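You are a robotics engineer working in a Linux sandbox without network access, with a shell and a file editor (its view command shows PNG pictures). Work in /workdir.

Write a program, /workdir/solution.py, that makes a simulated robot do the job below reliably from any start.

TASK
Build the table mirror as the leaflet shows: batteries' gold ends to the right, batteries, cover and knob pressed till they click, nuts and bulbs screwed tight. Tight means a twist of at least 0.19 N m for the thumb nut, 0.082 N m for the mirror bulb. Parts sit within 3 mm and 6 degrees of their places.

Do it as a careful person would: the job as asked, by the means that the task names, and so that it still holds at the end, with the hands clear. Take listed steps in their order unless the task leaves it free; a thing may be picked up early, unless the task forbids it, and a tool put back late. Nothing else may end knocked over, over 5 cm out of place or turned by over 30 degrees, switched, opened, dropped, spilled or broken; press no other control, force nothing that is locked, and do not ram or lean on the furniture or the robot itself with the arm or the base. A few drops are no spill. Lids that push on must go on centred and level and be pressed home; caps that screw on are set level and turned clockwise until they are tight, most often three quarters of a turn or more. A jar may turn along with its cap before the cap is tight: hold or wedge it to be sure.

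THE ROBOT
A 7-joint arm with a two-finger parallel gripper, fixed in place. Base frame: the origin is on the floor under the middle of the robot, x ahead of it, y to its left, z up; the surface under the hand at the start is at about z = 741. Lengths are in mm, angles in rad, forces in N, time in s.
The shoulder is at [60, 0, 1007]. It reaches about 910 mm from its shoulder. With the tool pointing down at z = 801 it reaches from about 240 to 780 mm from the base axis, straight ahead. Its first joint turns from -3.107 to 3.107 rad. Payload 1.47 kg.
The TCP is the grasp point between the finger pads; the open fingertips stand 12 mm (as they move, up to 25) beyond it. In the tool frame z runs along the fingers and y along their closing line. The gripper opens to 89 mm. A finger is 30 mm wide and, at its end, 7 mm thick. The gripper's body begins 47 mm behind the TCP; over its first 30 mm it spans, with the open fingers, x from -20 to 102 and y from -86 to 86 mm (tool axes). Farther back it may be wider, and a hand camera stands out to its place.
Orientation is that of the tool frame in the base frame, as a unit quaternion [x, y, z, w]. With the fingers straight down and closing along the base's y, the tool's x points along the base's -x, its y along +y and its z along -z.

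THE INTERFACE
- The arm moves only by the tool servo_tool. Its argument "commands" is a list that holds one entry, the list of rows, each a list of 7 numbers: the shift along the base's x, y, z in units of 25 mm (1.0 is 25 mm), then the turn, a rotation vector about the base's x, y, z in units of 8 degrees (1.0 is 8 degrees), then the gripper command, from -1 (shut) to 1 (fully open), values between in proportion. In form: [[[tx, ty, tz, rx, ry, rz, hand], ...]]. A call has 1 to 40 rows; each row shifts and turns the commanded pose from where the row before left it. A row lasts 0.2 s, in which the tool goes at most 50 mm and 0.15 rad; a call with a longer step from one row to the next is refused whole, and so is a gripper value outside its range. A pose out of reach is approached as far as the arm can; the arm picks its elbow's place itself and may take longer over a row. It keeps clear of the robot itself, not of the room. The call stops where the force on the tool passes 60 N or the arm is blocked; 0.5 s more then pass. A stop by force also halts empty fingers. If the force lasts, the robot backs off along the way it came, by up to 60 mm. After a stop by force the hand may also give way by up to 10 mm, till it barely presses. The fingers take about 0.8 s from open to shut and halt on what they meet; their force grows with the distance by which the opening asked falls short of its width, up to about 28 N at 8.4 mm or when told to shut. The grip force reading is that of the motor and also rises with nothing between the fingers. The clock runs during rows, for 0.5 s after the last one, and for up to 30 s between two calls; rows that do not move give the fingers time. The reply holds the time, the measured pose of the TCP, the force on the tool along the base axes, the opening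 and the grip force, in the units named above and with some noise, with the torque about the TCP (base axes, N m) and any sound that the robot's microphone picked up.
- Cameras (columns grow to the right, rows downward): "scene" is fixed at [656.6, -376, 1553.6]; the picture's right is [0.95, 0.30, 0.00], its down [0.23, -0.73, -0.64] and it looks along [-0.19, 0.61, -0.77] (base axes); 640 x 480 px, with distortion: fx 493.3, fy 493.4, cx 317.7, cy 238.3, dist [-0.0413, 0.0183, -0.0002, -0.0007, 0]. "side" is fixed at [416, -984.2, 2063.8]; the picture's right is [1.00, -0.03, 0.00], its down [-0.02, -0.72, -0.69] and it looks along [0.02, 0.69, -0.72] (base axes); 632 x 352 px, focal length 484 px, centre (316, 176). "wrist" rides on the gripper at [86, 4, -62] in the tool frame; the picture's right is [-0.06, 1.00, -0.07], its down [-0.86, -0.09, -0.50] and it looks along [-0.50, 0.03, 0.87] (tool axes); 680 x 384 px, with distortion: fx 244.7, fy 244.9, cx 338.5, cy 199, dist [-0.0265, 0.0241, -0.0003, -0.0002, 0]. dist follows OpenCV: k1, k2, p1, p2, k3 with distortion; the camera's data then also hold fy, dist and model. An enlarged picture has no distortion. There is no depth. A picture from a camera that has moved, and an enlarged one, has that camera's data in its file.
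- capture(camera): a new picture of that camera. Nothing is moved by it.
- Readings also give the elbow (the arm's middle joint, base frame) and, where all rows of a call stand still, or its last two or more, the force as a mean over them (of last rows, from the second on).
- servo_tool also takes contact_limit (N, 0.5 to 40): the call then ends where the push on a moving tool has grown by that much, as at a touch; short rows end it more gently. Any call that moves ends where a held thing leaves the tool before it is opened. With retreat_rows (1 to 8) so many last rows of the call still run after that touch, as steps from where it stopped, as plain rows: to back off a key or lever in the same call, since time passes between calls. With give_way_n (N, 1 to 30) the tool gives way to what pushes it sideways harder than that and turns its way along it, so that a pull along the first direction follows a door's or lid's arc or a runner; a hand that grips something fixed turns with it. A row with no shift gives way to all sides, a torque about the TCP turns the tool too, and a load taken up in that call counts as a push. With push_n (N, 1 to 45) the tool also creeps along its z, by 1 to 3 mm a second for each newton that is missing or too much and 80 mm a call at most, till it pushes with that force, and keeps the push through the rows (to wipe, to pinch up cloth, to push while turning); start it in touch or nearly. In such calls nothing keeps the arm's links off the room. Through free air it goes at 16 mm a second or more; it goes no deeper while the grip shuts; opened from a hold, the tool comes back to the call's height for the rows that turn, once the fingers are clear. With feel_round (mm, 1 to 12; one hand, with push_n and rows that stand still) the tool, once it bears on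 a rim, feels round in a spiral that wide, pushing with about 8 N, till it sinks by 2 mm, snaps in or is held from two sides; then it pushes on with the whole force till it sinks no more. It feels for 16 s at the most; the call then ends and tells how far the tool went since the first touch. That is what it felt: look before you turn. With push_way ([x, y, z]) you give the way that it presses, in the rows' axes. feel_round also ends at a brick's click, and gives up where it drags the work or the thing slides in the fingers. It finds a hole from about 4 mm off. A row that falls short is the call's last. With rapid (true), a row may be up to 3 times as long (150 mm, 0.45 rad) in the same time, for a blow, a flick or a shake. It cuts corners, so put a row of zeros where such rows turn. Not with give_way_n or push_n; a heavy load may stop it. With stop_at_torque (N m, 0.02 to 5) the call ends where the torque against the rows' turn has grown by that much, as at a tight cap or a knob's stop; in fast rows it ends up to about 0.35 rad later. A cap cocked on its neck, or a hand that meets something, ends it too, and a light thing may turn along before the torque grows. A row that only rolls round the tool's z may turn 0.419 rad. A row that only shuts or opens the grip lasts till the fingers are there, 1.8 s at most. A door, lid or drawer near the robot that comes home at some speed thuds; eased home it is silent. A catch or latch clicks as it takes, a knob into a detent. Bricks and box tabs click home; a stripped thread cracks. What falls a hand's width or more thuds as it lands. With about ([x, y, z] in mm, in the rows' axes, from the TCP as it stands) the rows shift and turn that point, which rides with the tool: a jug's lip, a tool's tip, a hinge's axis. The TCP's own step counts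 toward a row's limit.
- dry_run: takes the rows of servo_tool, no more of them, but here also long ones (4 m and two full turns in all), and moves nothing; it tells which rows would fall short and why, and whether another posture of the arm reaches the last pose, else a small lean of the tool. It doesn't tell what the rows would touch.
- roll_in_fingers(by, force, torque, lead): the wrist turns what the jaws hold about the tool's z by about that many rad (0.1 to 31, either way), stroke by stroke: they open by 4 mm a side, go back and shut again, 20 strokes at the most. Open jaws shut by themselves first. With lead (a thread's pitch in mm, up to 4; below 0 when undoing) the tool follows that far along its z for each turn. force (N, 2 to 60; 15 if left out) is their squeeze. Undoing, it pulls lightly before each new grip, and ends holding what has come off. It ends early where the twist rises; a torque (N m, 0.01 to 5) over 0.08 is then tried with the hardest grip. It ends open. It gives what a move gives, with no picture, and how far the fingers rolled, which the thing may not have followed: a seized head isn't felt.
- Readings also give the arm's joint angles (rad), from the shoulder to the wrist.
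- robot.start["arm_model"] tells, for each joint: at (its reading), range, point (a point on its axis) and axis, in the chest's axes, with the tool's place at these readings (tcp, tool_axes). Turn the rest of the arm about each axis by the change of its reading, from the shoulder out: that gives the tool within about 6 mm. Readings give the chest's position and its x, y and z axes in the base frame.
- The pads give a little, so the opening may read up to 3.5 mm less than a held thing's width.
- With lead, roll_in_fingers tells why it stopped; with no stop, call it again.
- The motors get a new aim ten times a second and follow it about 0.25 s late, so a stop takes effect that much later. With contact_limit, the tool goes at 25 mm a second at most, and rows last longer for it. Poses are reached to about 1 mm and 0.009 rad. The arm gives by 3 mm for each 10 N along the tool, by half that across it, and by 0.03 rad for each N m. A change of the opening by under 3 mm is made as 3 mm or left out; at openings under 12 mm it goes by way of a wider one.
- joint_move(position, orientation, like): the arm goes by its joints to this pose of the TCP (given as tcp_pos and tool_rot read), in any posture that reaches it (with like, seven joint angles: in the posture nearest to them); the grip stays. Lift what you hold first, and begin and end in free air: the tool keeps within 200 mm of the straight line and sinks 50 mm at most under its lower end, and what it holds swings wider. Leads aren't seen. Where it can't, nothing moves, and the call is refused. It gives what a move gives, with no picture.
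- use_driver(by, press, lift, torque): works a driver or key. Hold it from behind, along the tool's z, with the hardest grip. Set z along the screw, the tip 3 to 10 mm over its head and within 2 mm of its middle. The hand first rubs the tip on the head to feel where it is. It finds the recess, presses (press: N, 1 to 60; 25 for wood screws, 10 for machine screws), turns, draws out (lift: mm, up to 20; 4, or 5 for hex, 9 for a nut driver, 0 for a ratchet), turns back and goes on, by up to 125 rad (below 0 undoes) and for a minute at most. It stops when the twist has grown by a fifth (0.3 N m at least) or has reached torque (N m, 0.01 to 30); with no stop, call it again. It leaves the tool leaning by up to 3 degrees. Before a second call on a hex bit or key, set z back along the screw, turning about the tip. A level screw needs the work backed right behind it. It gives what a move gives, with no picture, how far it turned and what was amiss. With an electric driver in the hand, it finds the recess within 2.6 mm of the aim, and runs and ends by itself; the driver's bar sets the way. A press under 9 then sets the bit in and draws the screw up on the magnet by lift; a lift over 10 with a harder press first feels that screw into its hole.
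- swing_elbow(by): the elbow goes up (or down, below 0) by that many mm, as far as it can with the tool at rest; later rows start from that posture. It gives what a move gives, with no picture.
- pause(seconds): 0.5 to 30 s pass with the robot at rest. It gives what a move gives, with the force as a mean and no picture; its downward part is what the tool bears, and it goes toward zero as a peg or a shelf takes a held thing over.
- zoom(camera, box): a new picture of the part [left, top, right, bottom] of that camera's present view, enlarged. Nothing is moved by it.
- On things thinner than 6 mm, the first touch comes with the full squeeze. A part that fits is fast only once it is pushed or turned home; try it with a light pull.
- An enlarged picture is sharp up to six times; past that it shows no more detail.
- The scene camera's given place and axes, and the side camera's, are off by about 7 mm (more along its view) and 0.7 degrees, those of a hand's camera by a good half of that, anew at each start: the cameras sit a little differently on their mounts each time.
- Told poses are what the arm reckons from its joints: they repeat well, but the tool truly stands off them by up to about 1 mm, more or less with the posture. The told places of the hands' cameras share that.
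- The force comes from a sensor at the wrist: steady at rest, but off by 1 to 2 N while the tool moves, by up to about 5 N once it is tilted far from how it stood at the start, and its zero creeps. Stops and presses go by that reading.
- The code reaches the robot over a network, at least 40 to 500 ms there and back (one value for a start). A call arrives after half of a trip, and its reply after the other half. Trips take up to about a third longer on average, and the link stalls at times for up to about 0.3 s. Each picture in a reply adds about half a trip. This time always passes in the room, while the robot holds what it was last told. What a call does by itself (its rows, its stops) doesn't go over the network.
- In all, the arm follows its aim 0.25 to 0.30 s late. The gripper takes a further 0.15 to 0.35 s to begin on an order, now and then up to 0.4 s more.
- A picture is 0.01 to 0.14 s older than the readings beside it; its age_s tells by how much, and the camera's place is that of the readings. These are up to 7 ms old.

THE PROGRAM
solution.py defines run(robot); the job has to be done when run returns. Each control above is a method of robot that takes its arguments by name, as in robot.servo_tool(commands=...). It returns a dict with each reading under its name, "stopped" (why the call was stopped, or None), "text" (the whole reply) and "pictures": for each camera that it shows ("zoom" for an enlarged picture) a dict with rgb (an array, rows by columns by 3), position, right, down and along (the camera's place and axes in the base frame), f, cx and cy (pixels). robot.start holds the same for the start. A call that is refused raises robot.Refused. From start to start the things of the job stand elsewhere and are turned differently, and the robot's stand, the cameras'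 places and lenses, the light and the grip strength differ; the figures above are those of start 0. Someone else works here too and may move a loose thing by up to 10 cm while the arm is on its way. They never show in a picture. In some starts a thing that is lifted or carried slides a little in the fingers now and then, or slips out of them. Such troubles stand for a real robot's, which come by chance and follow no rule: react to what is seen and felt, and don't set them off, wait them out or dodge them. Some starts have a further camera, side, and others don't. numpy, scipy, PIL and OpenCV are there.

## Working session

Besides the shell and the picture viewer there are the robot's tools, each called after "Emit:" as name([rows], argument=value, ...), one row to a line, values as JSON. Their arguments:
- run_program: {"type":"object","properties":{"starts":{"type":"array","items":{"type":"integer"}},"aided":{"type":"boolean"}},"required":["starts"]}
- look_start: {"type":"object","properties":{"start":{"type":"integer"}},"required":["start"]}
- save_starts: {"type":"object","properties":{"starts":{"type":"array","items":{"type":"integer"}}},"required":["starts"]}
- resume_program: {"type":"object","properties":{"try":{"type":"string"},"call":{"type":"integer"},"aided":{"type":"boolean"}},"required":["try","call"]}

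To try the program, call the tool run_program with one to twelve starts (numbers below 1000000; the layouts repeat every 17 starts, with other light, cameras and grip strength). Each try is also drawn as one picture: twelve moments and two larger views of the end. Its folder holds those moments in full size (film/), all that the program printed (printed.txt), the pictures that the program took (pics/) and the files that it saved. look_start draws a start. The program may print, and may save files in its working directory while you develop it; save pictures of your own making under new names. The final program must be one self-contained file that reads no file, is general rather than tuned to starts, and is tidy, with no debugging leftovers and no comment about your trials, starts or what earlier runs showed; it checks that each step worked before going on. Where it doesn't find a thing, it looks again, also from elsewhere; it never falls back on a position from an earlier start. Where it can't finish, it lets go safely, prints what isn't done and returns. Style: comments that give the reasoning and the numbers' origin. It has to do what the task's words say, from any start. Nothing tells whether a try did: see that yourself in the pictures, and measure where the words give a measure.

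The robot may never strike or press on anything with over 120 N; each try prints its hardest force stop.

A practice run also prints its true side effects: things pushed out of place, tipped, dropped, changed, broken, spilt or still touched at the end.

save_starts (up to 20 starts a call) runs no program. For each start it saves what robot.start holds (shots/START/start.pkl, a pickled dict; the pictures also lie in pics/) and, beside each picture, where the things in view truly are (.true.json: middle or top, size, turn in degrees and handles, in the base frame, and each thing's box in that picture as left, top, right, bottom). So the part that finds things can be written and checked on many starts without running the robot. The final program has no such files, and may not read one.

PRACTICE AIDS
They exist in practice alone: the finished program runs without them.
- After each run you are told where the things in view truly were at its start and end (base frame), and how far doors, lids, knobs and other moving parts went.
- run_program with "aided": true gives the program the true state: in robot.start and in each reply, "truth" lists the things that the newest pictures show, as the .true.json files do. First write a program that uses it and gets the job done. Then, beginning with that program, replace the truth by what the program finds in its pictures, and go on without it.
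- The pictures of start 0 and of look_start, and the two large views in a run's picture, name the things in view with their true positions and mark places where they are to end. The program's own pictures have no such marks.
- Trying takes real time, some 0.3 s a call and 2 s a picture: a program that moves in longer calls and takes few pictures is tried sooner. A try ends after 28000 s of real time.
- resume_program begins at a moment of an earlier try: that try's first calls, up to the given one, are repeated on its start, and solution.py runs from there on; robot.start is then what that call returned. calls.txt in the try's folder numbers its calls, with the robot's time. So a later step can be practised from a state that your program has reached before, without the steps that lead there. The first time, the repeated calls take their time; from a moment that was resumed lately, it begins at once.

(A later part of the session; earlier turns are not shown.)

```bash
cd /workdir && cat src/0_doc.py src/a_geometry.py src/b_vision.py
```

```text
"""Build the table mirror as its leaflet shows.

The fits have about 0.5 mm of play and the fixed cameras are off by 7 mm, so all
measuring is done with the wrist camera, which is first calibrated on the mirror's
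base. Things are found by their colours and measured by laying edge models on the
pictures. For each step the part is looked at again, gripped where the hand has
room, measured in the hand, lowered by touch, then pressed till it clicks or
screwed till it bears the twist, and checked in its place. A step that fails
raises a Setback: the hand is freed, a lost part is searched for, and the step
begins again.
"""
import contextlib
import functools
import itertools
from collections import namedtuple

import cv2
import numpy as np
from scipy.spatial import cKDTree
from scipy.spatial.transform import Rotation

# ---------------------------------------------------------------------------
# Geometry. Poses are 4 x 4 matrices; lengths are in mm and angles in rad.
# ---------------------------------------------------------------------------

X, Y, Z = np.eye(3)


def unit(v):
    v = np.asarray(v, float)
    return v / np.maximum(np.linalg.norm(v, axis=-1, keepdims=True), 1e-12)


def wrap(angle):
    return (angle + np.pi) % (2 * np.pi) - np.pi


def heading(v):
    return float(np.arctan2(v[1], v[0]))


def level(angle):
    """The horizontal unit vector with this heading."""
    return np.array([np.cos(angle), np.sin(angle), 0.0])


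def pose(axes=np.eye(3), at=(0, 0, 0)):
    T = np.eye(4)
    T[:3, :3], T[:3, 3] = axes, at
    return T


def shift(by):
    return pose(at=by)


def raised(T, by):
    return shift(by * Z) @ T


def turn(rotvec):
    return pose(Rotation.from_rotvec(rotvec).as_matrix())


def frame(z, x, at=(0, 0, 0)):
    """The pose with this z axis whose x axis is as near as can be to x."""
    z = unit(z)
    y = unit(np.cross(z, x))
    return pose(np.c_[np.cross(y, z), y, z], at)


def inverse(T):
    return np.linalg.inv(T)


def put(T, points):
    return np.asarray(points, float) @ T[:3, :3].T + T[:3, 3]


def turn_between(A, B):
    """The rotation vector, in the base's axes, that takes pose A to pose B."""
    return Rotation.from_matrix(B[:3, :3] @ A[:3, :3].T).as_rotvec()


def angle_between(a, b):
    return float(np.arccos(np.clip(unit(a) @ unit(b), -1, 1)))


def gap(A, B):
    return float(np.linalg.norm(A[:3, 3] - B[:3, 3]))


class Solids:
    """A set of boxes and cylinders (axis z), for clearances and sight lines."""

    def __init__(self, poses=(), halves=(), rounds=()):
        self.T = np.reshape(poses, (-1, 4, 4))
        self.half = np.reshape(halves, (-1, 3)).astype(float)
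        self.round = np.array(rounds, bool)

    @staticmethod
    def box(xs, ys, zs):
        span = np.array([xs, ys, zs], float)
        return Solids(shift(span.mean(1)), np.ptp(span, axis=1) / 2, [False])

    @staticmethod
    def cylinder(radius, zs, at=(0, 0)):
        return Solids(shift([*at, np.mean(zs)]), [radius, radius, np.ptp(zs) / 2], [True])

    def __add__(self, other):
        return Solids(np.r_[self.T, other.T], np.r_[self.half, other.half], np.r_[self.round, other.round])

    def __getitem__(self, which):
        return Solids(self.T[which], self.half[which], self.round[which])

    def placed(self, T, scale=1.0):
        scaled = self.T.copy()
        scaled[:, :3, 3] *= scale
        return Solids(T @ scaled, self.half * scale, self.round)

    def near(self, point, reach):
        return self[self.distances([point])[:, 0] < reach]

    def _local(self, points):
        return (np.asarray(points, float)[None] - self.T[:, None, :3, 3]) @ self.T[:, :3, :3]

    def distances(self, points):
        q = np.abs(self._local(points))
        q[self.round, :, 0] = np.hypot(q[self.round, :, 0], q[self.round, :, 1])
        q[self.round, :, 1] = 0
        q -= self.half[:, None]
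        return np.linalg.norm(np.maximum(q, 0), axis=2) + np.minimum(q.max(2), 0)

    def distance(self, points):
        """Signed distance from each point to the nearest solid."""
        return self.distances(points).min(0, initial=1e3)

    def hide(self, eye, points, grow):
        """Which points lie behind a solid, as seen from eye, if the solids are larger by grow."""
        o = self._local([eye])
        d = self._local(points) - o + 1e-9
        half = np.maximum(self.half + grow, 1e-3)[:, None]
        a, b = (-half - o) / d, (half - o) / d
        enter, leave = np.minimum(a, b).max(2), np.maximum(a, b).min(2)
        o, d, radius = o[self.round, :, :2], d[self.round, :, :2], half[self.round, :, 0]
        dd, od = (d * d).sum(2), (o * d).sum(2)
        root = np.sqrt(np.maximum(od ** 2 - dd * ((o * o).sum(2) - radius ** 2), 0))
        enter[self.round] = np.maximum(enter[self.round], (-od - root) / dd)
        leave[self.round] = np.minimum(leave[self.round], (-od + root) / dd)
        return ((enter < leave) & (enter < 1) & (enter > 0)).any(0)

    def skin(self, step):
        """Points on the surfaces, about step apart."""
        parts = []
        for T, half, is_round in zip(self.T, self.half, self.round):
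            ticks = [np.linspace(-1, 1, int(np.ceil(2 * h / step)) + 1) for h in half]
            q = np.stack(np.meshgrid(*ticks), -1).reshape(-1, 3)
            q = q[np.abs(q).max(1) == 1]
            if is_round:
                q[:, :2] = unit(q[:, :2]) * np.abs(q[:, :2]).max(1, keepdims=True)
            parts.append(put(T, q * half))
        return np.concatenate(parts)


class Hull:
    """Points on solids that move with the tool, to measure their room."""

    def __init__(self, solids):
        self.centres, self.radii = solids.T[:, :3, 3], np.linalg.norm(solids.half, axis=1)
        steps = np.maximum(self.radii / 8, 3)
        self.skins = [solids[[k]].skin(step) for k, step in enumerate(steps)]
        self.allowance = steps - 3      # large solids have fewer points and are given more room for it

    def clearance(self, T, obstacles, enough):
        """The least distance to the obstacles at tool pose T, if it is less than enough."""
        close = obstacles.distances(put(T, self.centres)) - self.radii - self.allowance < enough
        return min([enough] + [obstacles[close[:, k]].distance(put(T, self.skins[k])).min() - self.allowance[k]
                               for k in np.flatnonzero(close.any(0))])
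# ---------------------------------------------------------------------------
# Seeing: every pose is measured by laying a model's edges on the pictures.
# ---------------------------------------------------------------------------

ANY, WHITE, CREAM, PINK, WARM, BRASS, DARK, RED, STEEL, GLASS = range(10)


def above(value, limit, width):
    """A soft step from 0 to 1 at limit."""
    return 0.5 + 0.5 * np.tanh((value - limit) / width)


def likeness(rgb, colour):
    """How well white-balanced pixels match a colour, from 0 to 1.

    Ratios of channels are used, since the exposure changes with every picture.
    As (log r/g, log g/b) the table is near (-0.17, 0.22), wood (0.27, 0.46),
    brass (0.27, 0.85), the bulbs (0.03, 0.1) and the pink plastic (0.2 to 0.7, 0.1).
    """
    log = np.log(np.maximum(rgb, 0) + 6)
    a, b, value = log[..., 0] - log[..., 1], log[..., 1] - log[..., 2], rgb.max(-1)
    if colour == WHITE:
        return above(0.12, np.abs(a - 0.02), 0.04) * above(0.2, np.abs(b), 0.06) * above(value, 70, 20)
    if colour == CREAM:
        return above(0.14, np.abs(a - 0.04), 0.04) * above(0.3, np.abs(b), 0.07) * above(value, 65, 20)
    if colour == PINK:
        return above(a, 0.11, 0.04) * above(0.42 * a + 0.11, b, 0.06) * above(value, 35, 12)
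    if colour == WARM:
        return above(b, np.maximum(0.42 * a + 0.12, 0.24), 0.06) * above(a, 0.03, 0.05)
    if colour == BRASS:
        return above(b, 0.75, 0.2)
    if colour == DARK:
        return above(70, value, 25)
    if colour == RED:
        return above(a, 0.6, 0.2) * above(0.5 * a, b, 0.1)
    if colour == STEEL:
        return above(a, -0.14, 0.06)
    if colour == GLASS:
        return above(0.09, b, 0.04) * above(0.05, a, 0.04) * above(value, 70, 20)
    return np.ones(rgb.shape[:-1], np.float32)


class Lens:
    """What is known of the wrist camera: its seat on the tool and its colour cast."""

    def __init__(self, told_seat):
        self.told_seat = told_seat
        self.seat = told_seat.copy()
        self.balance = np.ones(3, np.float32)


def camera_pose(picture):
    axes = np.c_[picture["right"], picture["down"], picture["along"]]
    return pose(Rotation.from_matrix(axes).as_matrix(), picture["position"])


class View:
    """An enlarged, and therefore undistorted, picture of the wrist camera."""

    def __init__(self, picture, lens, width):
        self.lens, self.width, self.f = lens, width, picture["f"]
        self.rgb = cv2.GaussianBlur(np.float32(picture["rgb"]), (0, 0), 0.8)
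        self.size = np.array(self.rgb.shape[1::-1])
        self.centre = np.array([picture["cx"], picture["cy"]]) - 0.5    # pixel centres at whole numbers
        self.told, self.true_colours = camera_pose(picture), True

    @property
    def tool(self):
        return self.told @ inverse(self.lens.told_seat)

    @property
    def T(self):
        return self.tool @ self.lens.seat

    @property
    def eye(self):
        return self.T[:3, 3]

    def project(self, points):
        q = put(inverse(self.T), points)
        return self.f * q[..., :2] / np.maximum(q[..., 2:], 1) + self.centre

    def holds(self, uv, margin=1):
        return ((uv >= margin) & (uv < self.size - 1 - margin)).all(-1)

    def on_plane(self, uv, height):
        """Where the sight lines through these pixels meet a horizontal plane."""
        xy = (np.asarray(uv, float) - self.centre) / self.f
        rays = np.concatenate([xy, np.ones_like(xy[..., :1])], -1) @ self.T[:3, :3].T
        return self.eye + rays * (height - self.eye[2]) / np.minimum(rays[..., 2:], -0.05)

    def colours(self, uv):
        """White-balanced colours at a two-dimensional array of pixel places."""
        return cv2.remap(self.rgb, np.float32(uv), None, cv2.INTER_LINEAR,
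                         borderMode=cv2.BORDER_REPLICATE) * self.lens.balance

    def hand(self):
        return hand_solids(self.width, with_camera=False).placed(self.tool)


class Shape:
    """A thing's model at the nominal size: its solids and the edges that show.

    An edge has the normals of its two faces. It is an outline where just one of
    them faces the camera and a crease where both do. A mark (paint, a hole's
    rim) has its face's normal and the way from its colour outwards.
    """

    def __init__(self):
        self.solids = Solids()
        self.lines, self.rings, self.cones = [], [], []

    def skin(self):
        return self.solids.skin(5)

    @property
    def middle(self):
        return (self.skin.min(0) + self.skin.max(0)) / 2

    @property
    def radius(self):
        return np.linalg.norm(self.skin - self.middle, axis=1).max()

    def line(self, a, b, first, second, colour, mark=False):
        self.lines.append((np.array(a, float), np.array(b, float), first, second, colour, mark))

    def block(self, xs, ys, zs, colour=None, corner=0.0, solid=True):
        """A box; with rounded corners its upright edges are left out."""
        if solid:
            self.solids += Solids.box(xs, ys, zs)
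        if colour is None:
            return
        span = np.array([xs, ys, zs], float)
        for k in range(2 if corner else 3):
            i, j = (k + 1) % 3, (k + 2) % 3
            for p, q in itertools.product((0, 1), repeat=2):
                ends = np.zeros((2, 3))
                ends[:, i], ends[:, j], ends[:, k] = span[i, p], span[j, q], span[k] + [corner, -corner]
                self.line(*ends, np.eye(3)[i] * (2 * p - 1), np.eye(3)[j] * (2 * q - 1), colour)

    def patch(self, xs, ys, z, colour):
        """A rectangular mark on a face that looks up."""
        for k in (0, 1):
            self.line((xs[k], ys[0], z), (xs[k], ys[1], z), Z, X * (2 * k - 1), colour, True)
            self.line((xs[0], ys[k], z), (xs[1], ys[k], z), Z, Y * (2 * k - 1), colour, True)

    def hole(self, radius, z, at=(0, 0)):
        self.rings.append((np.array([*at, z], float), radius, (0, 1), (1, 0), ANY, True))

    def lathe(self, profile, colour, at=(0, 0), smooth=False, solid=True):
        """A turned body; its profile lists (radius, z) from the foot up."""
        profile = np.array(profile, float)
        normals = unit(np.diff(profile, axis=0) @ [[0, -1], [1, 0]])
        normals = np.r_[[[0, -1]], normals, [[0, 1]]]
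        for k, (radius, z) in enumerate(profile):
            if radius:
                self.rings.append((np.array([*at, z]), radius, *normals[k:k + 2], colour, None if smooth else False))
        for low, high, normal in zip(profile, profile[1:], normals[1:]):
            if high[1] > low[1]:
                self.cones.append((np.array([*at, 0.0]), low, high, normal, colour))
                if solid:
                    self.solids += Solids.cylinder((low[0] + high[0]) / 2, (low[1], high[1]), at)

    def edges(self, eye, step):
        """Points on the edges that face eye, with tangent, outward way, colour and weight."""
        found = []

        def add(points, tangents, first, second, colour, mark):
            sight = unit(eye - points)
            one, two = (sight * first).sum(1), (sight * second).sum(1)
            crease = (one > 0.05) & (two > 0.05) & (mark is False)
            keep = one > 0.2 if mark else crease | ((one > 0) != (two > 0))
            rows = np.zeros((len(points), 11))
            rows[:, :3], rows[:, 3:6], rows[:, 6:9] = points, tangents, second if mark else first + second
            rows[:, 9], rows[:, 10] = np.where(crease, ANY, colour), np.where(crease, 0.4, 1)
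            found.append(rows[keep])

        def along(a, b):
            count = max(1, int(np.linalg.norm(b - a) / step))
            return a + (np.arange(count)[:, None] + 0.5) / count * (b - a)

        for a, b, *rest in self.lines:
            add(along(a, b), unit(b - a), *rest)
        for centre, radius, first, second, *rest in self.rings:
            angles = np.linspace(0, 2 * np.pi, max(12, int(6.3 * radius / step)), endpoint=False)
            out = np.c_[np.cos(angles), np.sin(angles), 0 * angles]
            add(centre + radius * out, np.cross(Z, out), out * first[0] + Z * first[1],
                out * second[0] + Z * second[1], *rest)
        for foot, low, high, normal, colour in self.cones:
            # A cone's outline lies where its normal is square to the sight line.
            e = eye - foot
            cosine = (normal[0] * low[0] - normal[1] * (e[2] - low[1])) / (normal[0] * np.hypot(*e[:2]) + 1e-9)
            for side in (-1, 1) if abs(cosine) < 0.98 else ():
                out = level(heading(e) + side * np.arccos(cosine))
                a, b = foot + out * low[0] + Z * low[1], foot + out * high[0] + Z * high[1]
                add(along(a, b), unit(b - a), unit(eye - a), out * normal[0] + Z * normal[1], colour, True)
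        return np.concatenate(found)


class Thing:
    """A thing of some kind, with its pose and size factor."""

    def __init__(self, kind, T, scale):
        self.kind, self.shape, self.T, self.scale = kind, SHAPES[kind], T, scale
        self.share = 0.0            # of its edges that showed when it was found
        self.moves = 0              # how often it has been put down again
        self.twist = 0.0            # the most that its thread has borne at rest

    def at(self, *point):
        """A point given in the nominal model's axes, in the base frame."""
        return put(self.T, np.array(point, float) * self.scale)

    @property
    def middle(self):
        return self.at(*self.shape.middle)

    @property
    def top(self):
        return np.r_[self.middle[:2], self.skin()[:, 2].max()]

    @property
    def lying(self):
        return abs(self.T[2, 2]) < 0.7

    def skin(self):
        return put(self.T, self.shape.skin * self.scale)

    def solids(self):
        return self.shape.solids.placed(self.T, self.scale)

    def moved(self, T):
        return Thing(self.kind, T, self.scale)


def all_solids(things):
    return sum((thing.solids() for thing in things), Solids())


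class Edges:
    """A thing's visible edge points in one view, each with the picture's edges near it."""

    def __init__(self, thing, view, reach, others):
        self.view = view
        eye = view.eye
        own = thing.solids()
        mm_per_px = max(own.distance([eye])[0], 40) / view.f
        rows = thing.shape.edges(put(inverse(thing.T), eye) / thing.scale, 5 * mm_per_px)
        rows = rows[view.holds(view.project(put(thing.T, rows[:, :3] * thing.scale)), 4)]
        rows = rows[::len(rows) // 700 + 1]
        points = put(thing.T, rows[:, :3] * thing.scale)
        # Edge points lie on their own solids: they are tested from a little way off them.
        lifted = points + 0.8 * unit(rows[:, 6:9]) @ thing.T[:3, :3].T + 2 * unit(eye - points)
        seen = ~(own.hide(eye, lifted, -0.4) | others.hide(eye, lifted, 0.2) | view.hand().hide(eye, points, 1.2))
        rows, points = rows[seen], points[seen]
        self.model, self.weight, self.count = rows[:, :3], rows[:, 10], len(rows)
        if not self.count:
            return
        self.uv = view.project(points)
        tangent = unit(view.project(points + 0.1 * rows[:, 3:6] @ thing.T[:3, :3].T) - self.uv)
        outward = view.project(points + 0.1 * rows[:, 6:9] @ thing.T[:3, :3].T) - self.uv
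        self.normal = tangent @ [[0, -1], [1, 0]]
        self.normal *= np.where((self.normal * outward).sum(1) < 0, -1, 1)[:, None]
        self.mm = put(inverse(view.T), points)[:, 2] / view.f
        colours = np.where(view.true_colours, rows[:, 9], ANY).astype(int)
        self._search(tangent, colours, int(np.clip(reach / np.median(self.mm), 3, 60)))

    def _search(self, tangent, colours, reach):
        """Rate each colour step along the normals, the more if the right colour ends there."""
        ticks = np.arange(-reach - 3, reach + 4)
        uv = self.uv[:, None] + ticks[:, None] * self.normal[:, None]
        rgb = sum(self.view.colours(uv + k * tangent[:, None]) for k in (-1.5, 0, 1.5)) / 3
        slope = np.sqrt(rgb[:, 2:] + 8) - np.sqrt(rgb[:, :-2] + 8)
        grey = slope.mean(2, keepdims=True)
        step = np.linalg.norm(grey + 3 * (slope - grey), axis=2)    # a shadow changes the grey alone
        left, middle, right = step[:, 1:-3], step[:, 2:-2], step[:, 3:-1]
        peak = (middle >= left) & (middle > right) & (middle > 0.3) & self.view.holds(uv[:, 3:-3])
        self.offset = ticks[3:-3] + 0.5 * (right - left) / np.maximum(2 * middle - left - right, 1e-6) * peak
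        self.rating = peak * middle / (middle + 1.2)
        for colour in set(colours) - {ANY}:
            match = likeness(rgb[colours == colour], colour)
            self.rating[colours == colour] *= (0.08 + 0.92 * match[:, 1:-5]) * (1 - 0.75 * match[:, 5:-1])
        self.rating[colours == ANY] *= 0.7

    def compare(self, thing, spread, swell=0.0):
        """Each point's miss in mm from its likeliest edge, that edge's rating, and the way of the miss."""
        T = self.view.T
        q = put(inverse(T) @ thing.T, self.model * thing.scale)
        now = ((self.view.f * q[:, :2] / q[:, 2:] + self.view.centre - self.uv) * self.normal).sum(1)
        miss = (self.offset - now[:, None]) * self.mm[:, None] - swell
        rating = self.rating * np.exp(-0.5 * (miss / np.maximum(spread, 0.8 * self.mm)[:, None]) ** 2)
        best = np.arange(self.count), rating.argmax(1)
        way = np.c_[self.normal, -(self.normal * q[:, :2]).sum(1) / q[:, 2]] @ T[:3, :3].T
        return miss[best], rating[best], way


def fit(thing, views, reach, slide, tilt, others=Solids(), about=None, resize=0.0, reseat=False):
    """Move a thing till its edges lie on those of the views; return the share that do.

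    reach is how far off it may be. slide and tilt tell how sure its pose is
    beforehand (standard deviations) along and round the axes of the frame
    about, by default its own; resize is the same for its size. With reseat the
    camera's seat is fitted too: it is told to about 5 mm and 0.008 rad.
    Two more errors are fitted so that they are not taken for the thing's: blur
    and rounded corners swell all outlines by about 0.15 mm, and from posture
    to posture the arm stands off its told pose by about 0.5 mm.
    """
    lens = views[0].lens
    posture = np.cumsum([0] + [gap(a.told, b.told) > 1 for a, b in zip(views, views[1:])])
    doubt = np.r_[np.ones(3) * slide, np.ones(3) * tilt, resize, np.repeat([5, 0.008], 3) * reseat, 0.15,
                  np.full(3 * posture[-1] + 3, 0.5 * (posture[-1] > 0))]
    about = thing.T if about is None else about
    relative, gone = inverse(about) @ thing.T, np.zeros(len(doubt))

    def seen_from(k):
        return thing.moved(shift((gone * doubt)[14 + 3 * k:][:3]) @ thing.T)

    for search in (reach, max(reach / 3, 0.9), 0.9)[:3 if reach > 2.7 else 2]:
        sets = [(k, edges) for k, view in zip(posture, views)
                if (edges := Edges(seen_from(k), view, search, others)).count > 3]
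        if not sets:
            return 0.0
        for spread in np.maximum(search * np.array([0.6, 0.5, 0.4, 0.3, 0.22, 0.22]), 0.25):
            normal_matrix, pull = np.eye(len(doubt)), -gone
            for k, edges in sets:
                miss, rating, way = edges.compare(seen_from(k), spread, gone[13] * doubt[13])
                own, arm = way @ about[:3, :3], put(relative, edges.model * thing.scale)
                seen, sight = way @ edges.view.T[:3, :3], put(inverse(edges.view.T) @ about, arm)
                J = doubt * np.c_[own, np.cross(arm, own), (arm * own).sum(1), -seen, -np.cross(sight, seen),
                                  np.ones(edges.count), np.kron(np.eye(posture[-1] + 1)[k], way)]
                # Errors of neighbouring points go together: a view counts as 40 points at the most.
                error = np.maximum(spread, edges.mm) / 2
                weight = rating * edges.weight * min(1, 40 / edges.count) / error ** 2
                normal_matrix += J.T @ (J * weight[:, None])
                pull = pull + J.T @ (miss * weight)
            change = np.linalg.solve(normal_matrix, pull)
            gone += change
            gone[13] = np.clip(gone[13], -3, 3)     # more would be another edge, not blur
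            change *= doubt
            about = about @ shift(change[:3]) @ turn(change[3:6])
            thing.T, thing.scale = about @ relative, thing.scale * (1 + change[6])
            lens.seat = lens.seat @ shift(change[7:10]) @ turn(change[10:13])
    met = sum((edges.weight * np.minimum(edges.compare(seen_from(k), 0.45)[1] / 0.2, 1)).sum() for k, edges in sets)
    return float(met / (sum(edges.weight.sum() for _, edges in sets) + 3))      # a few points alone prove nothing
```

```bash
cd /workdir && cat src/h_survey.py src/f_bench.py
```

```text
# ---------------------------------------------------------------------------
# Surveying: finding everything at first, and again whatever has moved.
# ---------------------------------------------------------------------------

def overview(bench, azimuth, radius=620):
    """A whole picture from high over the table, and the point in its middle."""
    centre = bench.chain.shoulder * [1, 1, 0] + radius * level(azimuth) + bench.table * Z
    bench.look_down_on(centre, 490, 0, 0.45)
    return bench.arm.look(), centre


def balance_white(lens, colours):
    white = np.median(np.reshape(colours, (-1, 3)), 0) + 1
    lens.balance = np.float32(lens.balance * white.mean() / white)


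def find_base(bench):
    """Look for the base ahead of the hand, then farther and farther to both sides."""
    arm = bench.arm
    azimuth = heading(bench.outward(arm.tool[:3, 3]))
    arm.glide(pose(arm.aim[:3, :3], bench.chain.shoulder + 430 * level(azimuth) + 130 * Z), step=40)
    for aside in (0, 0.5, -0.5, 1, -1, 1.6, -1.6):
        view, centre = overview(bench, azimuth + aside)
        # The palest pixels are those of the base and the leaflet.
        palest = view.rgb.min(2) >= np.percentile(view.rgb.min(2), 96)
        balance_white(bench.lens, view.rgb[palest] * bench.lens.balance)
        if found := find(bench, "base", 1, Layers([view], centre, 520, 8), resize=0.04):
            return found[0]
    raise Setback("the base is nowhere to be seen")


def calibrate(bench, base):
    """Measure the camera's seat and colour cast and the base's pose and size, all on the base.

    Views from four sides and two distances leave only the height open: the
    camera may sit higher and the base too. A touch settles that.
    """
    arm, lens, views = bench.arm, bench.lens, []
    azimuth = heading(bench.outward(base.at(0, 0, 0)))
    for roll, distance in ((-2.4, 460), (-2.4, 330), (-0.8, 330), (0.8, 460), (0.8, 330), (2.4, 330)):
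        bench.travel(bench.within_reach(bench.viewpoint(base.at(0, 10, DECK), distance, azimuth - roll)))
        views += [arm.look([base.at(x, y, DECK) for x in (-130, 130) for y in (-70, 70)], 20),
                  arm.look(base.at(20, WELL_Y, DECK), 55)]
        if len(views) == 2:
            fit(base, views[:1], 20, (15, 15, 0), (0, 0, 0.1), resize=0.04)
        views += [arm.look(base.at(x, ROD_Y, ROD_TOP - 10), 30) for x in (-ROD_X, ROD_X)]
    spots = np.array([[base.at(x, y, DECK) for x in (-50, 60) for y in (-50, -15, 20, 55)]])
    balance_white(lens, [view.colours(view.project(spots)) for view in views[::4]])
    fit(base, views[::4], 12, 10, (0, 0, 0.1), resize=0.04, reseat=True)
    if fit(base, views, 3, (3, 3, 0), (0, 0, 0.1), resize=0.02, reseat=True) < SEEN:
        raise Setback("the views of the base do not agree")
    spot = base.at(0, 35, DECK)
    error = touch(bench, spot, np.radians(range(0, 360, 15)), 16) - spot[2]
    base.T, lens.seat = raised(base.T, error), shift(-error * Z) @ lens.seat
    bench.base, bench.table = base, base.T[2, 3]


def touch(bench, spot, sides, doubt):
    """Set the shut fingertips on a spot whose height is known to doubt mm; return the height that they feel."""
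    arm, tip = bench.arm, fingertip(0)
    poses = np.array([frame(-Z, level(side), spot + doubt * Z) @ turn(lean) @ shift(-tip * Z)
                      for side in sides for lean in (0 * X, 0.25 * X, -0.25 * X)])
    stance = best_stance(bench, poses, 0, bench.obstacles(), 0, gaps=(0,))
    if stance is NO_STANCE:
        raise Setback("the fingers cannot get at the place to touch")
    arm.jaws(0)
    bench.travel(raised(poses[stance.which], 20))
    arm.glide(poses[stance.which], step=5)
    if not arm.feel_down(arm.aim[2, 3] - 2 * doubt, 3, step=1):
        raise Setback("the fingers met nothing")
    return put(arm.tool, tip * Z)[2]


def scan(bench, point):
    """Look at the table within 240 mm of point; each part of it shows from both sides, the middle from six places."""
    centre, views = np.r_[point[:2], bench.table + 30], []
    out = bench.outward(centre)
    for aside, far in ((-1, -1), (1, -1), (1, 0), (1, 1), (-1, 1), (-1, 0)):
        bench.look_down_on(centre + 70 * far * out, 390, 0.35 * aside, 0.3 + 0.25 * far)
        views += [bench.arm.look(centre + (70 * far + 85 * half) * out, 115) for half in (-1, 1)]
    return Layers(views, centre, 240, 2)


def search(bench, kinds):
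    """Search for missing parts: where one was last seen, then on the trays and all round, the nearest places first."""
    azimuth = heading(bench.outward(bench.base.middle))
    places = [thing.middle for thing in bench.of_kind("rack", "tray")]
    places += [bench.chain.shoulder + radius * level(azimuth + aside)
               for radius in (400, 640) for aside in (-1.2, -0.8, -0.4, 0, 0.4, 0.8, 1.2)]
    for place in sorted([bench.last_seen] + places, key=lambda place: np.hypot(*(place - bench.last_seen)[:2])):
        if not set(kinds) & set(bench.missing()):
            return
        layers = scan(bench, place)
        for kind, count in bench.missing().items():
            for thing in find(bench, kind, count, layers, least=0.45):      # a close look settles the doubtful ones
                with contextlib.suppress(Setback):
                    inspect(bench, thing)


def survey_tray(bench, tray):
    """Find the parts on a tray. If it has some, return how well it fits as the one with the rack, either way round."""
    if not bench.missing():
        return []
    layers = scan(bench, tray.middle)
    fit_resting(bench, tray, layers.views, 9, height=0)
    for kind, count in KIT.items():
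        find(bench, kind, count, layers)
        for look_alike in sorted(bench.of_kind(kind), key=lambda part: -part.share)[count:]:
            bench.things.remove(look_alike)
    if not any(tray.solids().distance(part.skin()).min() < 15 for part in bench.of_kind(*KIT)):
        return []
    racks = [Thing("rack", T, tray.scale) for T in tray.T @ symmetries("tray")]
    return [(fit(rack, layers.views, 4, (2, 2, 0), (0, 0, 0.01), bench.obstacles(tray)), rack, tray) for rack in racks]


def survey(bench):
    """Find the base, the trays with their parts, and the leaflet, which the hand must keep off."""
    bench.things, bench.base = [], None
    calibrate(bench, find_base(bench))
    centre = bench.last_seen = bench.base.middle + 80 * bench.outward(bench.base.middle)
    for radius in (620, 520):
        if len(bench.of_kind("tray")) < 2 or not bench.of_kind("leaflet"):
            views = [overview(bench, heading(bench.outward(centre)) + aside, radius)[0] for aside in (0.8, 0.3, -0.3, -0.8)]
            layers = Layers(views, centre, 680, 8)
            for kind, count in (("tray", 3), ("leaflet", 1)):       # from afar, other wood may pass for a tray
                find(bench, kind, count - len(bench.of_kind(kind)), layers)
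    racks = []
    for tray in sorted(bench.of_kind("tray"), key=lambda tray: gap(tray.T, bench.base.T)):
        if ways := survey_tray(bench, tray):
            racks += ways
        else:
            bench.things.remove(tray)
    if racks:       # on which tray it is, and at which of its sides
        _, rack, tray = max(racks, key=lambda entry: entry[0])
        bench.things[bench.things.index(tray)] = rack
        bench.last_seen = rack.at(0, 120, 0)        # a bulb that has fallen off the rack may have rolled away
    search(bench, KIT)
    track_base(bench, bench.base.middle)


def inspect(bench, thing):
    """Measure a loose part and its neighbours from close by; return the views of it."""
    arm, middle, radius = bench.arm, thing.middle, thing.shape.radius * thing.scale
    close, wide, fits = [], [], []
    for T in bench.stereo(thing):
        bench.travel(T)
        close.append(arm.look(middle, radius + 12))
        wide.append(arm.look(middle, 90))
    for thing.T in (thing.T, shift(middle) @ turn(np.pi * Z) @ shift(-middle) @ thing.T):    # either way round
        fits.append((fit_resting(bench, thing, close, 6), thing.T))
    share, thing.T = max(fits, key=lambda pair: pair[0])
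    if share < 0.65:        # from so close, a part shows 0.75 of its edges or more
        bench.forget(thing)
        raise Setback(f"the {thing.kind} is no longer where it was")
    for other in bench.loose(middle)[1:4] + bench.of_kind("rack"):
        before = other.T
        if fit_resting(bench, other, wide, 3, height=3 * (other.kind in KIT)) < SEEN:
            other.T = before
    return close


def track_base(bench, focus):
    """Measure the base again, most closely round focus, for it slides easily. Tell whether it was still there."""
    arm, base, before, parts = bench.arm, bench.base, bench.base.T, bench.on_base()

    def refit(T, views, reach):
        trial = base.moved(T)
        screens = bench.obstacles(base, *parts) + all_solids(parts).placed(T @ inverse(before))
        if bench.held:
            screens += bench.held.moved(arm.tool @ bench.in_hand).solids()
        return fit(trial, views, reach, (reach, reach, 0), (0, 0, reach / 150), screens), trial.T

    outline = [base.at(x, y, DECK) for x in (-130, 130) for y in (-70, 70)]
    share, T = refit(before, [arm.look(outline, 15), arm.look(focus, 40)], 6)
    still_there = share > SEEN
    for aside in (0, 0.3, -0.3):
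        if share <= SEEN:
            views = [overview(bench, heading(bench.outward(base.middle)) + aside)[0]]
            tried = itertools.islice(guesses(bench, "base", Layers(views, base.middle, 360, 8)), 8)
            share, T = max((refit(guess.T, views, 20) for guess in [base, *tried] if gap(guess.T, before) < 130),
                           key=lambda pair: pair[0])        # nobody moves it by more than 10 cm
    if share <= SEEN:
        raise Setback("the base is not to be seen")
    for thing in [base] + parts:
        thing.T = T @ inverse(before) @ thing.T
    return still_there
# ---------------------------------------------------------------------------
# The bench: what stands where, and how the hand gets about and looks at it.
# ---------------------------------------------------------------------------

class Bench:
    """All things that have been found, and the one in the hand with its pose in the tool's axes."""

    def __init__(self, robot):
        self.arm = Arm(robot)
        self.chain, self.lens = self.arm.chain, self.arm.lens
        self.table = 741.0          # as the task tells it, to about 1 cm, until it is measured
        self.things, self.mounted, self.failed_grips, self.base = [], [], [], None
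        self.held = self.in_hand = self.taken_from = self.last_seen = None

    @property
    def scale(self):
        return self.base.scale if self.base else 1.0

    def of_kind(self, *kinds):
        return [thing for thing in self.things if thing.kind in kinds]

    def loose(self, near, *kinds):
        """The parts that are not mounted yet, the nearest first."""
        return sorted((thing for thing in self.of_kind(*kinds or KIT) if thing not in self.mounted),
                      key=lambda thing: thing.solids().distance([near])[0])

    def on_base(self):
        """The parts that go along when the base slides."""
        return [thing for thing in self.of_kind(*KIT) if thing is not self.held
                and self.base.solids().distance([np.r_[thing.middle[:2], self.table + 5]])[0] <= 0]

    def missing(self):
        return {kind: lack for kind, count in KIT.items() if (lack := count - len(self.of_kind(kind)))}

    def forget(self, thing):
        """Strike out a part that is not where it was thought to be."""
        self.things.remove(thing)
        self.last_seen = thing.middle

    def obstacles(self, *left_out):
        table = Solids.box((-2e3, 2e3), (-2e3, 2e3), (self.table - 200, self.table))
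        return table + all_solids(t for t in self.things if t is not self.held and t not in left_out)

    def hulls(self, width):
        """The hand and what it holds, with room for that to slide 15 mm down the fingers."""
        hulls = [hand_hull(round(width))]
        if self.held:
            hulls.append(Hull(all_solids(self.held.moved(shift(by * Z) @ self.in_hand) for by in (0, 15))))
        return hulls

    def outward(self, point):
        return unit((point - self.chain.shoulder) * [1, 1, 0])

    def within_reach(self, T):
        """T, drawn towards the middle of the arm's range as far as is needed."""
        if self.chain.ease(T)[0] > 0:
            return T
        way = self.outward(T[:3, 3])
        way *= np.sign(430 - way @ (T[:3, 3] - self.chain.shoulder))
        poses = [shift(way * by) @ T for by in range(0, 240, 6)]
        return poses[np.argmax(self.chain.ease(poses) > 0)]

    def forearm_room(self, joints, obstacles):
        """The clearance of the wrist and the forearm, taken as 55 mm in radius."""
        points = self.chain.forward(np.atleast_2d(joints))[2]
        return obstacles.distance(np.linspace(points[5], points[3], 10).reshape(-1, 3)).min() - 55

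    def climb(self, start, height):
        """Poses from start straight up to height, or inwards too where the reach ends."""
        poses = line(start, raised(start, height - start[2, 3]), 25) if height > start[2, 3] + 1 else []
        return [start] + [self.within_reach(T) for T in poses]

    def travel(self, goal):
        """Go up, across by the joints and down to goal, as low as leaves 18 mm round the hand and what it holds."""
        arm, obstacles = self.arm, self.obstacles()
        hulls = self.hulls(max(arm.width, arm.opening))
        while min(hull.clearance(goal, obstacles, 3) for hull in hulls) < 3:
            goal = self.within_reach(raised(goal, 10))      # something is in the way there: stop higher
        most, way = 0.0, None
        for height in min(arm.aim[2, 3], goal[2, 3]) + np.arange(0, 420, 25):
            up, down = self.climb(arm.aim, height), self.climb(goal, height)
            first, last = self.chain.solve([up[-1], down[-1]])[0]
            joints = np.linspace(first, last, int(np.abs(last - first) @ [40, 25, 0, 25, 15, 15, 8]) + 3)
            across = list(self.chain.forward(joints)[0])
            bent = [T for leg in (up, down) for T in leg if np.hypot(*(T - leg[0])[:2, 3]) > 1]
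            room = self.forearm_room(joints, obstacles)
            for T, hull in itertools.product(across + bent, hulls):
                if (room := hull.clearance(T, obstacles, min(room, 18))) <= most:
                    break
            if room > most:
                most, way = room, (up[1:], across, down[::-1])
            if room >= 18:
                break
        if way is None:
            raise Setback("there is no free way for the hand")
        up, across, down = way
        if up:
            arm.move(up)
        if not arm.swing(down[0]):
            arm.move(across[1:-1] + down[:1])
        if down[1:]:
            arm.move(down[1:], rest=1)

    def viewpoint(self, point, distance, camera_side, aside=0.0, lean=0.0):
        """A tool pose that shows point 0.25 rad from the tool's axis, clear of the fingers, and aside rad sideways."""
        T = frame(-Z, level(camera_side)) @ turn(lean * Y)
        sight = unit([-0.25, np.tan(aside), 1])
        return shift(point) @ T @ shift(-self.lens.seat[:3, 3] - distance * sight)

    def stereo(self, thing):
        """Two tool poses that show the thing freely from directions 0.8 rad apart, the nearer pose first."""
        obstacles, screens, hull = self.obstacles(), self.obstacles(thing), hand_hull(round(OPEN))
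        point, distance = thing.middle, 150 + 1.3 * thing.shape.radius
        now, best = np.array(self.arm.reading["joint angles"]), (np.inf, None)
        for farther, side, lean in itertools.product((0, 50, 100, 160), np.radians(range(0, 360, 30)), (0, 0.25)):
            cost = farther / 60 + lean
            if cost >= best[0]:
                continue
            pair = np.array([self.viewpoint(point, distance + farther, side, aside, lean) for aside in (-0.4, 0.4)])
            joints, ease = self.chain.solve(pair)
            away = np.abs(joints - now).sum(1)
            cost += 0.15 * away.min()
            if cost < best[0] and ease.min() > 0 and min(hull.clearance(T, obstacles, 20) for T in pair) >= 20:
                spots = point + 8 * np.array([X, -X, Y, -Y]) + 8 * Z
                cost += sum(screens.hide((T @ self.lens.seat)[:3, 3], spots, 0).sum() for T in pair)
                best = min(best, (cost, pair[np.argsort(away)]), key=lambda choice: choice[0])
        if best[1] is None:
            raise Setback("the camera cannot get a view of it")
        return best[1]

    def look_down_on(self, point, distance, aside, lean):
        """Take the hand high over point, with the camera on its far side."""
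        self.travel(self.within_reach(self.viewpoint(point, distance, heading(self.outward(point)), aside, lean)))
```

```bash
cd /workdir && cat src/j_job.py
```

```text
# ---------------------------------------------------------------------------
# The job: the leaflet's steps in their order.
# ---------------------------------------------------------------------------

# A part's place in the base's axes; how far over it the part is clear of what guides it in;
# and how far over it the part may come to rest before it is pressed or screwed home.
Seat = namedtuple("Seat", "name kind at axes rise proud")
UPRIGHT = np.eye(4)
SEATS = [
    Seat("rear battery", "battery", (0, WELL_Y + CELL_PITCH / 2, 17.5), LYING, 14, 15),    # gold end to the right
    Seat("front battery", "battery", (0, WELL_Y - CELL_PITCH / 2, 17.5), LYING, 14, 15),
    Seat("cover", "cover", (0, WELL_Y, DECK), UPRIGHT, 4, 5),
    Seat("left pillar", "pillar", (-ROD_X, ROD_Y, DECK), UPRIGHT, ROD_TOP - DECK, 2.5),
    Seat("right pillar", "pillar", (ROD_X, ROD_Y, DECK), turn(np.pi * Z), ROD_TOP - DECK, 2.5),
    Seat("pane", "pane", (0, ROD_Y, DECK + 4.7), UPRIGHT, ROD_TOP - DECK - 4.7, 25),
    Seat("light bar", "bar", (0, ROD_Y, DECK + PILLAR_TOP), UPRIGHT, 32, 3),
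    Seat("left nut", "nut", (-ROD_X, ROD_Y, DECK + PILLAR_TOP + BAR_TOP), UPRIGHT, 16, 11.5),
    Seat("right nut", "nut", (ROD_X, ROD_Y, DECK + PILLAR_TOP + BAR_TOP), UPRIGHT, 16, 11.5),
    Seat("left bulb", "bulb", (-SOCKET_PITCH, ROD_Y, 178.5), UPRIGHT, 12, 10.3),
    Seat("middle bulb", "bulb", (0, ROD_Y, 178.5), UPRIGHT, 12, 10.3),
    Seat("right bulb", "bulb", (SOCKET_PITCH, ROD_Y, 178.5), UPRIGHT, 12, 10.3),
    Seat("cup", "cup", (*CUP_AT, DECK), UPRIGHT, 8, 2.5),
    Seat("knob", "knob", (*KNOB_AT, DECK), UPRIGHT, 12, 6),
]
DROP = 12.0     # the fingers' ribs do not fit the well: a battery may have to be let go this far over its place


def place_of(bench, seat):
    return bench.base.T @ shift(np.multiply(seat.at, bench.scale)) @ seat.axes


def draw_base_nearer(bench):
    """Screwing needs the tool upright. If a thread is too far out for that, slide the base in by its battery well."""
    arm, base, home = bench.arm, bench.base, bench.base.middle
    inward, others = heading(-bench.outward(home)), all_solids(t for t in bench.things if t is not base)

    def ease(by):
        return bench.chain.ease([frame(-Z, -level(inward), base.at(*seat.at) + by + (seat.rise + 20 + grip) * Z)
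                                 for seat in SEATS for kind, grip in (("nut", 26), ("bulb", 52)) if seat.kind == kind]).min()

    for _ in range(3):
        # It has to stay within 5 cm of where it stood, and clear of everything else.
        ways = [home + far * level(inward + aside) - base.middle for far in range(5, 46, 5) for aside in (0, 0.3, -0.3, 0.6, -0.6)]
        ways = [by for by in ways if others.distance(base.skin()[::3] + by).min() > 4 and ease(by) > ease(0)]
        if ease(0) > 0.03 or not ways:
            return
        by = max(ways, key=lambda by: min(ease(by), 0.15))
        opening = 60 * base.scale - 17      # the fingers' backs then span the well, with 2 mm to spare each side
        poses = np.array([frame(-Z, side * base.T[:3, 0], base.at(0, WELL_Y, DECK) + (fingertip(opening) - 6) * Z)
                          for side in (-1, 1)])
        inside = poses[bench.chain.ease(poses).argmax()]
        bench.travel(raised(inside, 40))
        arm.jaws(opening)
        come_over(bench, inside, 15)
        if arm.feel_down(inside[2, 3], 4) and gap(arm.tool, inside) > 3:
            raise Setback("the fingers did not get into the well")
        # Before the base follows, the fingers take up their play in the well, 10 by 2 mm, and the arm gives by 3.
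        slack = base.T[:3, :3] @ (np.clip(by @ base.T[:3, :3] / 5, -1, 1) * [12, 5, 0])
        arm.glide(shift(by + slack) @ arm.aim, step=3)
        arm.glide(shift(-slack) @ arm.aim, step=3)
        arm.jaws(opening - 6)
        base.T = shift(by) @ base.T
        bench.travel(bench.within_reach(raised(arm.aim, 200)))
        track_base(bench, base.at(0, WELL_Y, DECK))


def offset(bench, seat, thing):
    """How far the part is beside its place and over it, and by what angle it is off."""
    place = place_of(bench, seat)
    miss = (thing.T - place)[:3, 3]
    turns = symmetries(thing.kind)
    if len(turns) > 2:
        angle = angle_between(thing.T[:3, 2], place[:3, 2])
    else:
        angle = min(np.linalg.norm(turn_between(T, place)) for T in thing.T @ turns)
    return np.hypot(*miss[:2]), miss[2], angle


def fetch(bench, seat):
    """Get a part for the seat into the hand; return it with the plan, or with None if it is on the seat already.

    One that lies awkwardly is first laid out where it can be gripped as it must be.
    """
    place = place_of(bench, seat)
    if seat.kind in bench.missing() and np.hypot(*(bench.last_seen - place[:3, 3])[:2]) < 40:
        bench.things.append(Thing(seat.kind, raised(place, min(seat.proud / 2, 5)), bench.scale))
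        with contextlib.suppress(Setback):      # one that was lost over its seat may have fallen onto it
            inspect(bench, bench.things[-1])
    search(bench, [seat.kind])
    if not (parts := bench.loose(place[:3, 3], seat.kind)):
        raise Setback(f"no {seat.kind} is to be found")
    thing = min(parts, key=lambda part: part.lying)     # those that stand go first, and leave more room
    for _ in range(5):
        views = inspect(bench, thing)
        beside, over, angle = offset(bench, seat, thing)
        if beside < 3 and over < seat.proud * bench.scale and angle < 0.1:
            return thing, None
        goal = raised(place, DROP * (seat.kind == "battery"))
        if plan := plan_move(bench, thing, [[goal]], seat.rise * bench.scale, to_mount=True):
            take(bench, thing, plan, views)
            return thing, plan
        if not lay_out(bench, thing, views):
            make_room(bench, thing)
    raise Setback(f"the {seat.kind} cannot be gripped as it must be")


def bring(bench, seat, plan):
    """Carry the part to over its seat, measure both there, and return the pose that it is to have."""
    arm, rise = bench.arm, seat.rise * bench.scale
    relative = inverse(bench.base.T) @ plan.goal
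    # The first look is from over the rods, in case the base has been moved.
    for height in sorted({max(rise, (ROD_TOP - seat.at[2] - 1) * bench.scale), rise}, reverse=True):
        for _ in range(2):
            goal = bench.base.T @ relative
            bench.travel(bench.within_reach(stand_off(goal @ inverse(bench.in_hand), height)))
            look_in_hand(bench)
            if track_base(bench, goal[:3, 3] + rise * Z):
                break
    goal = bench.base.T @ relative
    if seat.kind == "pane" and bench.held.moves > 1:        # it has missed twice: try a little to all sides in turn
        goal = shift(1.4 * level(2.4 * bench.held.moves)) @ goal
    if seat.kind == "bulb":         # the sockets are on the bar, which has some play on the rods
        bar = bench.of_kind("bar")[0]
        seen = bar.moved(bar.T)
        screens = bench.obstacles(bar) + bench.held.solids()
        if fit(seen, [arm.look(goal[:3, 3], 45)], 2, (1, 1, 0), (0, 0, 0.005), screens) > SEEN:
            goal[:2, 3] = seen.at(round(put(inverse(bar.T), goal[:3, 3])[0] / SOCKET_PITCH) * SOCKET_PITCH, 0, 0)[:2]
    return goal


def lower(bench, seat, goal):
    """Lower the held part to the pose goal, and tell whether it got there. Where it meets a rim, feel round for the hole.

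    The fits have about 0.5 mm of play, no more than the arm's own scatter.
    """
    arm, proud = bench.arm, seat.proud * bench.scale

    def left():
        return (arm.tool @ bench.in_hand)[2, 3] - place_of(bench, seat)[2, 3]

    come_over(bench, goal @ inverse(bench.in_hand), seat.rise * bench.scale + 8)
    entry, stuck_at = arm.aim, np.inf
    for _ in range(5):
        height = (goal @ inverse(bench.in_hand))[2, 3] - 6
        if seat.kind == "battery":      # till the ribs, 8 mm behind the fingertips, are 1 mm over the deck
            height = bench.base.at(0, 0, DECK)[2] + fingertip(arm.width) - 7
        touched = arm.feel_down(height, 6, step=3)
        if left() > proud:
            look_in_hand(bench)     # it may only have slid down in the fingers
        check_held(bench)
        if left() < proud:
            return True
        if seat.kind == "pane":         # a touch on a corner swings it in the fingers; its holder sets it level again
            lift(bench, entry[2, 3] - arm.aim[2, 3])
            raise Setback("the pane has missed the grooves")
        if touched:
            if left() > stuck_at - 1.5:
                break
            stuck_at = left()
            arm.bear_down(6, feel_round=3)
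        if np.hypot(*(arm.tool - entry)[:2, 3]) > 5.5:      # it is sliding off, or dragging the base along
            break
    return not lift(bench, entry[2, 3] - arm.aim[2, 3])     # a part that is caught is in its seat or thread after all


def press(bench, seat, thing):
    """Press the part with the shut fingers till it clicks; it takes up to 42 N, and the robot stops at 60."""
    arm = bench.arm
    sides = np.radians(range(0, 360, 15 if seat.kind == "knob" else 180))
    touch(bench, thing.top, heading(bench.base.T[:3, 0]) + sides, 12)
    first_touch = arm.aim
    for _ in range(20):             # the arm gives, so each step adds about 5 N
        if "snap" in arm.heard or arm.follow([raised(arm.aim, -2)], rest=2) or arm.force[2] > 49:
            break
    if "snap" not in arm.heard:     # it may be caught on an edge: rub it in
        arm.glide(first_touch, step=8, rest=2)
        arm.bear_down(45, feel_round=3)
    arm.glide(raised(pose(first_touch[:3, :3], arm.tool[:3, 3]), 25), step=8)
    if "snap" not in arm.heard:
        raise Setback(f"the {seat.name} did not click")


def screwing_grip(thing, camera_side):
    thread = THREADS[thing.kind]
    return frame(-Z, camera_side, thing.at(0, 0, thread.tips) + fingertip(thread.width) * Z)


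@contextlib.contextmanager
def holding_down(arm, thread):
    """Wind the wrist back and grip the part; let it go afterwards.

    On a smooth table the mirror turns along from about 0.2 N m. So the hand
    aims 3 mm too low, which holds it down with about 5 N.
    """
    half_back = turn((-1 - arm.reading["joint angles"][6]) / 2 * Z)     # in one piece it might go the wrong way round
    grip = arm.aim @ half_back @ half_back
    arm.move([arm.aim @ half_back, grip], rest=1)
    arm.jaws(0)
    arm.glide(raised(grip, -3), step=1.5, rest=1)
    try:
        yield
    finally:
        arm.jaws(thread.width + 10)
    arm.glide(pose(arm.aim[:3, :3], grip[:3, 3]))


def slow_stroke(arm, thread):
    """Turn the part by up to 2 rad in 8 s; tell whether the twist stopped that."""
    with holding_down(arm, thread):
        end = raised(arm.aim, -thread.pitch / np.pi) @ turn(2 * Z)
        return "torque" in (arm.follow(line(arm.aim, end, 1, 0.051), stop_at_torque=thread.torque) or "")


def tighten(arm, thing):
    """Step on till the wrist bears the twist at rest, and tell whether it does.

    This comes last since the wrist springs back after a stop and takes the part along. On
    the nut the pads bite at each ridge, 0.5 rad apart, so the steps cover more than that.
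    On the bulb they hardly slip, and each 0.01 rad adds up to 0.3 N m.
    """
    thread, unloaded = THREADS[thing.kind], arm.twist
    with holding_down(arm, thread):
        for _ in range(22):
            arm.follow([arm.aim @ turn((0.03 if thing.kind == "nut" else 0.015) * Z)])
            thing.twist = max(thing.twist, arm.twist - unloaded)
            if thing.twist > thread.torque + 0.03:      # the reading's noise
                return True
    return False


def screw(bench, seat, thing):
    """Turn the part till it is down on its seat and tight. The hand is round it already."""
    arm, thread, stops = bench.arm, THREADS[seat.kind], 0
    for _ in range(25):             # a nut takes about 7 turns, a bulb 3
        # A quick turn runs 0.3 rad past the stop and would swing the whole mirror round, so the last ones go slowly.
        if offset(bench, seat, thing)[1] > 1.8 * thread.pitch:
            resists = arm.roll(2 * np.pi, thread.pitch, thread.torque)
        else:
            resists = slow_stroke(arm, thread)
        if fit(thing, [arm.look(thing.skin(), 15)], 4, (0.7, 0.7, 3), 0, bench.obstacles(thing)) < GLIMPSED:
            break
        # The part may have slid in the fingers on its way here, and the strokes make the hand wander.
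        arm.glide(screwing_grip(thing, arm.aim[:3, 0]), step=3, rest=1)
        if resists and offset(bench, seat, thing)[1] > 3:       # it jams before it is down: cross-threaded
            arm.roll(-np.pi, thread.pitch, 2 * thread.torque)
        elif resists:
            stops += 1
            if tighten(arm, thing) or stops == 3:       # smooth pads bear the twist only while they move
                return rise_over(bench, thing)
    raise Setback(f"the {seat.name} does not screw down")


def straddle(bench, thing):
    """Bring the open fingers down round a part that sits on its thread."""
    arm = bench.arm
    grip = screwing_grip(thing, bench.outward(thing.middle))
    arm.jaws(THREADS[thing.kind].width * thing.scale + 10)
    bench.travel(raised(grip, 45))
    arm.feel_down(grip[2, 3], 4, step=4)


def check_seat(bench, seat, thing):
    """See that the part is within the task's 3 mm and 6 degrees of its place."""
    arm, before, views = bench.arm, bench.base.T, []
    bench.travel(bench.within_reach(stand_off(arm.aim, 10)))
    track_base(bench, thing.middle)
    thing.T = pose((bench.base.T @ inverse(before) @ thing.T)[:3, :3], place_of(bench, seat)[:3, 3])
    least = {"bulb": GLIMPSED, "cup": 0.85}.get(seat.kind, SEEN)    # bottom up, the cup lacks a fifth of its edges: the bore

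    def sits():
        seen = thing.moved(thing.T)
        share = fit(seen, views, 4, (0.7, 0.7, 2), (0.03, 0.03, 0.1), bench.obstacles(thing), shift(thing.middle))
        beside, over, angle = offset(bench, seat, seen)
        return share > least and np.hypot(beside, over) < 3 and angle < np.radians(6)

    views.append(arm.look(thing.skin(), 10))
    if not sits():      # one view tells little along its own line of sight
        for T in bench.stereo(thing):
            bench.travel(T)
            views.append(arm.look(thing.skin(), 10))
        if not sits():
            raise Setback(f"the {seat.name} does not sit in its place")


def mount(bench, seat):
    """Do one of the leaflet's steps."""
    arm = bench.arm
    thing, plan = fetch(bench, seat)
    if plan:
        arm.heard = ""
        if not any(lower(bench, seat, goal := bring(bench, seat, plan)) for _ in range(3)):
            raise Setback(f"the {seat.name} does not go down into its place")
        reached = pose(goal[:3, :3], (arm.tool @ bench.in_hand)[:3, 3])
        if seat.kind not in THREADS:
            let_go(bench, plan.parting)
            reached[2, 3] = place_of(bench, seat)[2, 3]
        thing.T, bench.held = reached, None
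    elif seat.kind in THREADS:
        straddle(bench, thing)
    if seat.kind in THREADS:
        screw(bench, seat, thing)
    elif seat.kind in ("battery", "cover", "knob") and "snap" not in arm.heard:
        press(bench, seat, thing)
    check_seat(bench, seat, thing)
    bench.mounted.append(thing)
    arm.heard = ""


def insist(bench, tries, step, *arguments):
    """Do a step; after a setback free the hand and begin it again."""
    for left in reversed(range(tries)):
        try:
            return step(bench, *arguments)
        except Setback:
            recover(bench)
            if not left:
                raise


def prepare(bench):
    survey(bench)
    draw_base_nearer(bench)


def run(robot):
    bench = Bench(robot)
    try:
        insist(bench, 3, prepare)
        for seat in SEATS:
            insist(bench, 9, mount, seat)
        twists = ", ".join(f"{part.kind} {part.twist:.2f}" for part in bench.mounted if part.kind in THREADS)
        print(f"The table mirror is built. Twists borne, in N m: {twists}.")
    except Setback as why:
        print(f"Stopped, since {why}. Not done: {', '.join(seat.name for seat in SEATS[len(bench.mounted):])}.")
    with contextlib.suppress(Setback):
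        bench.arm.move(bench.climb(bench.arm.aim, bench.table + 380))
```

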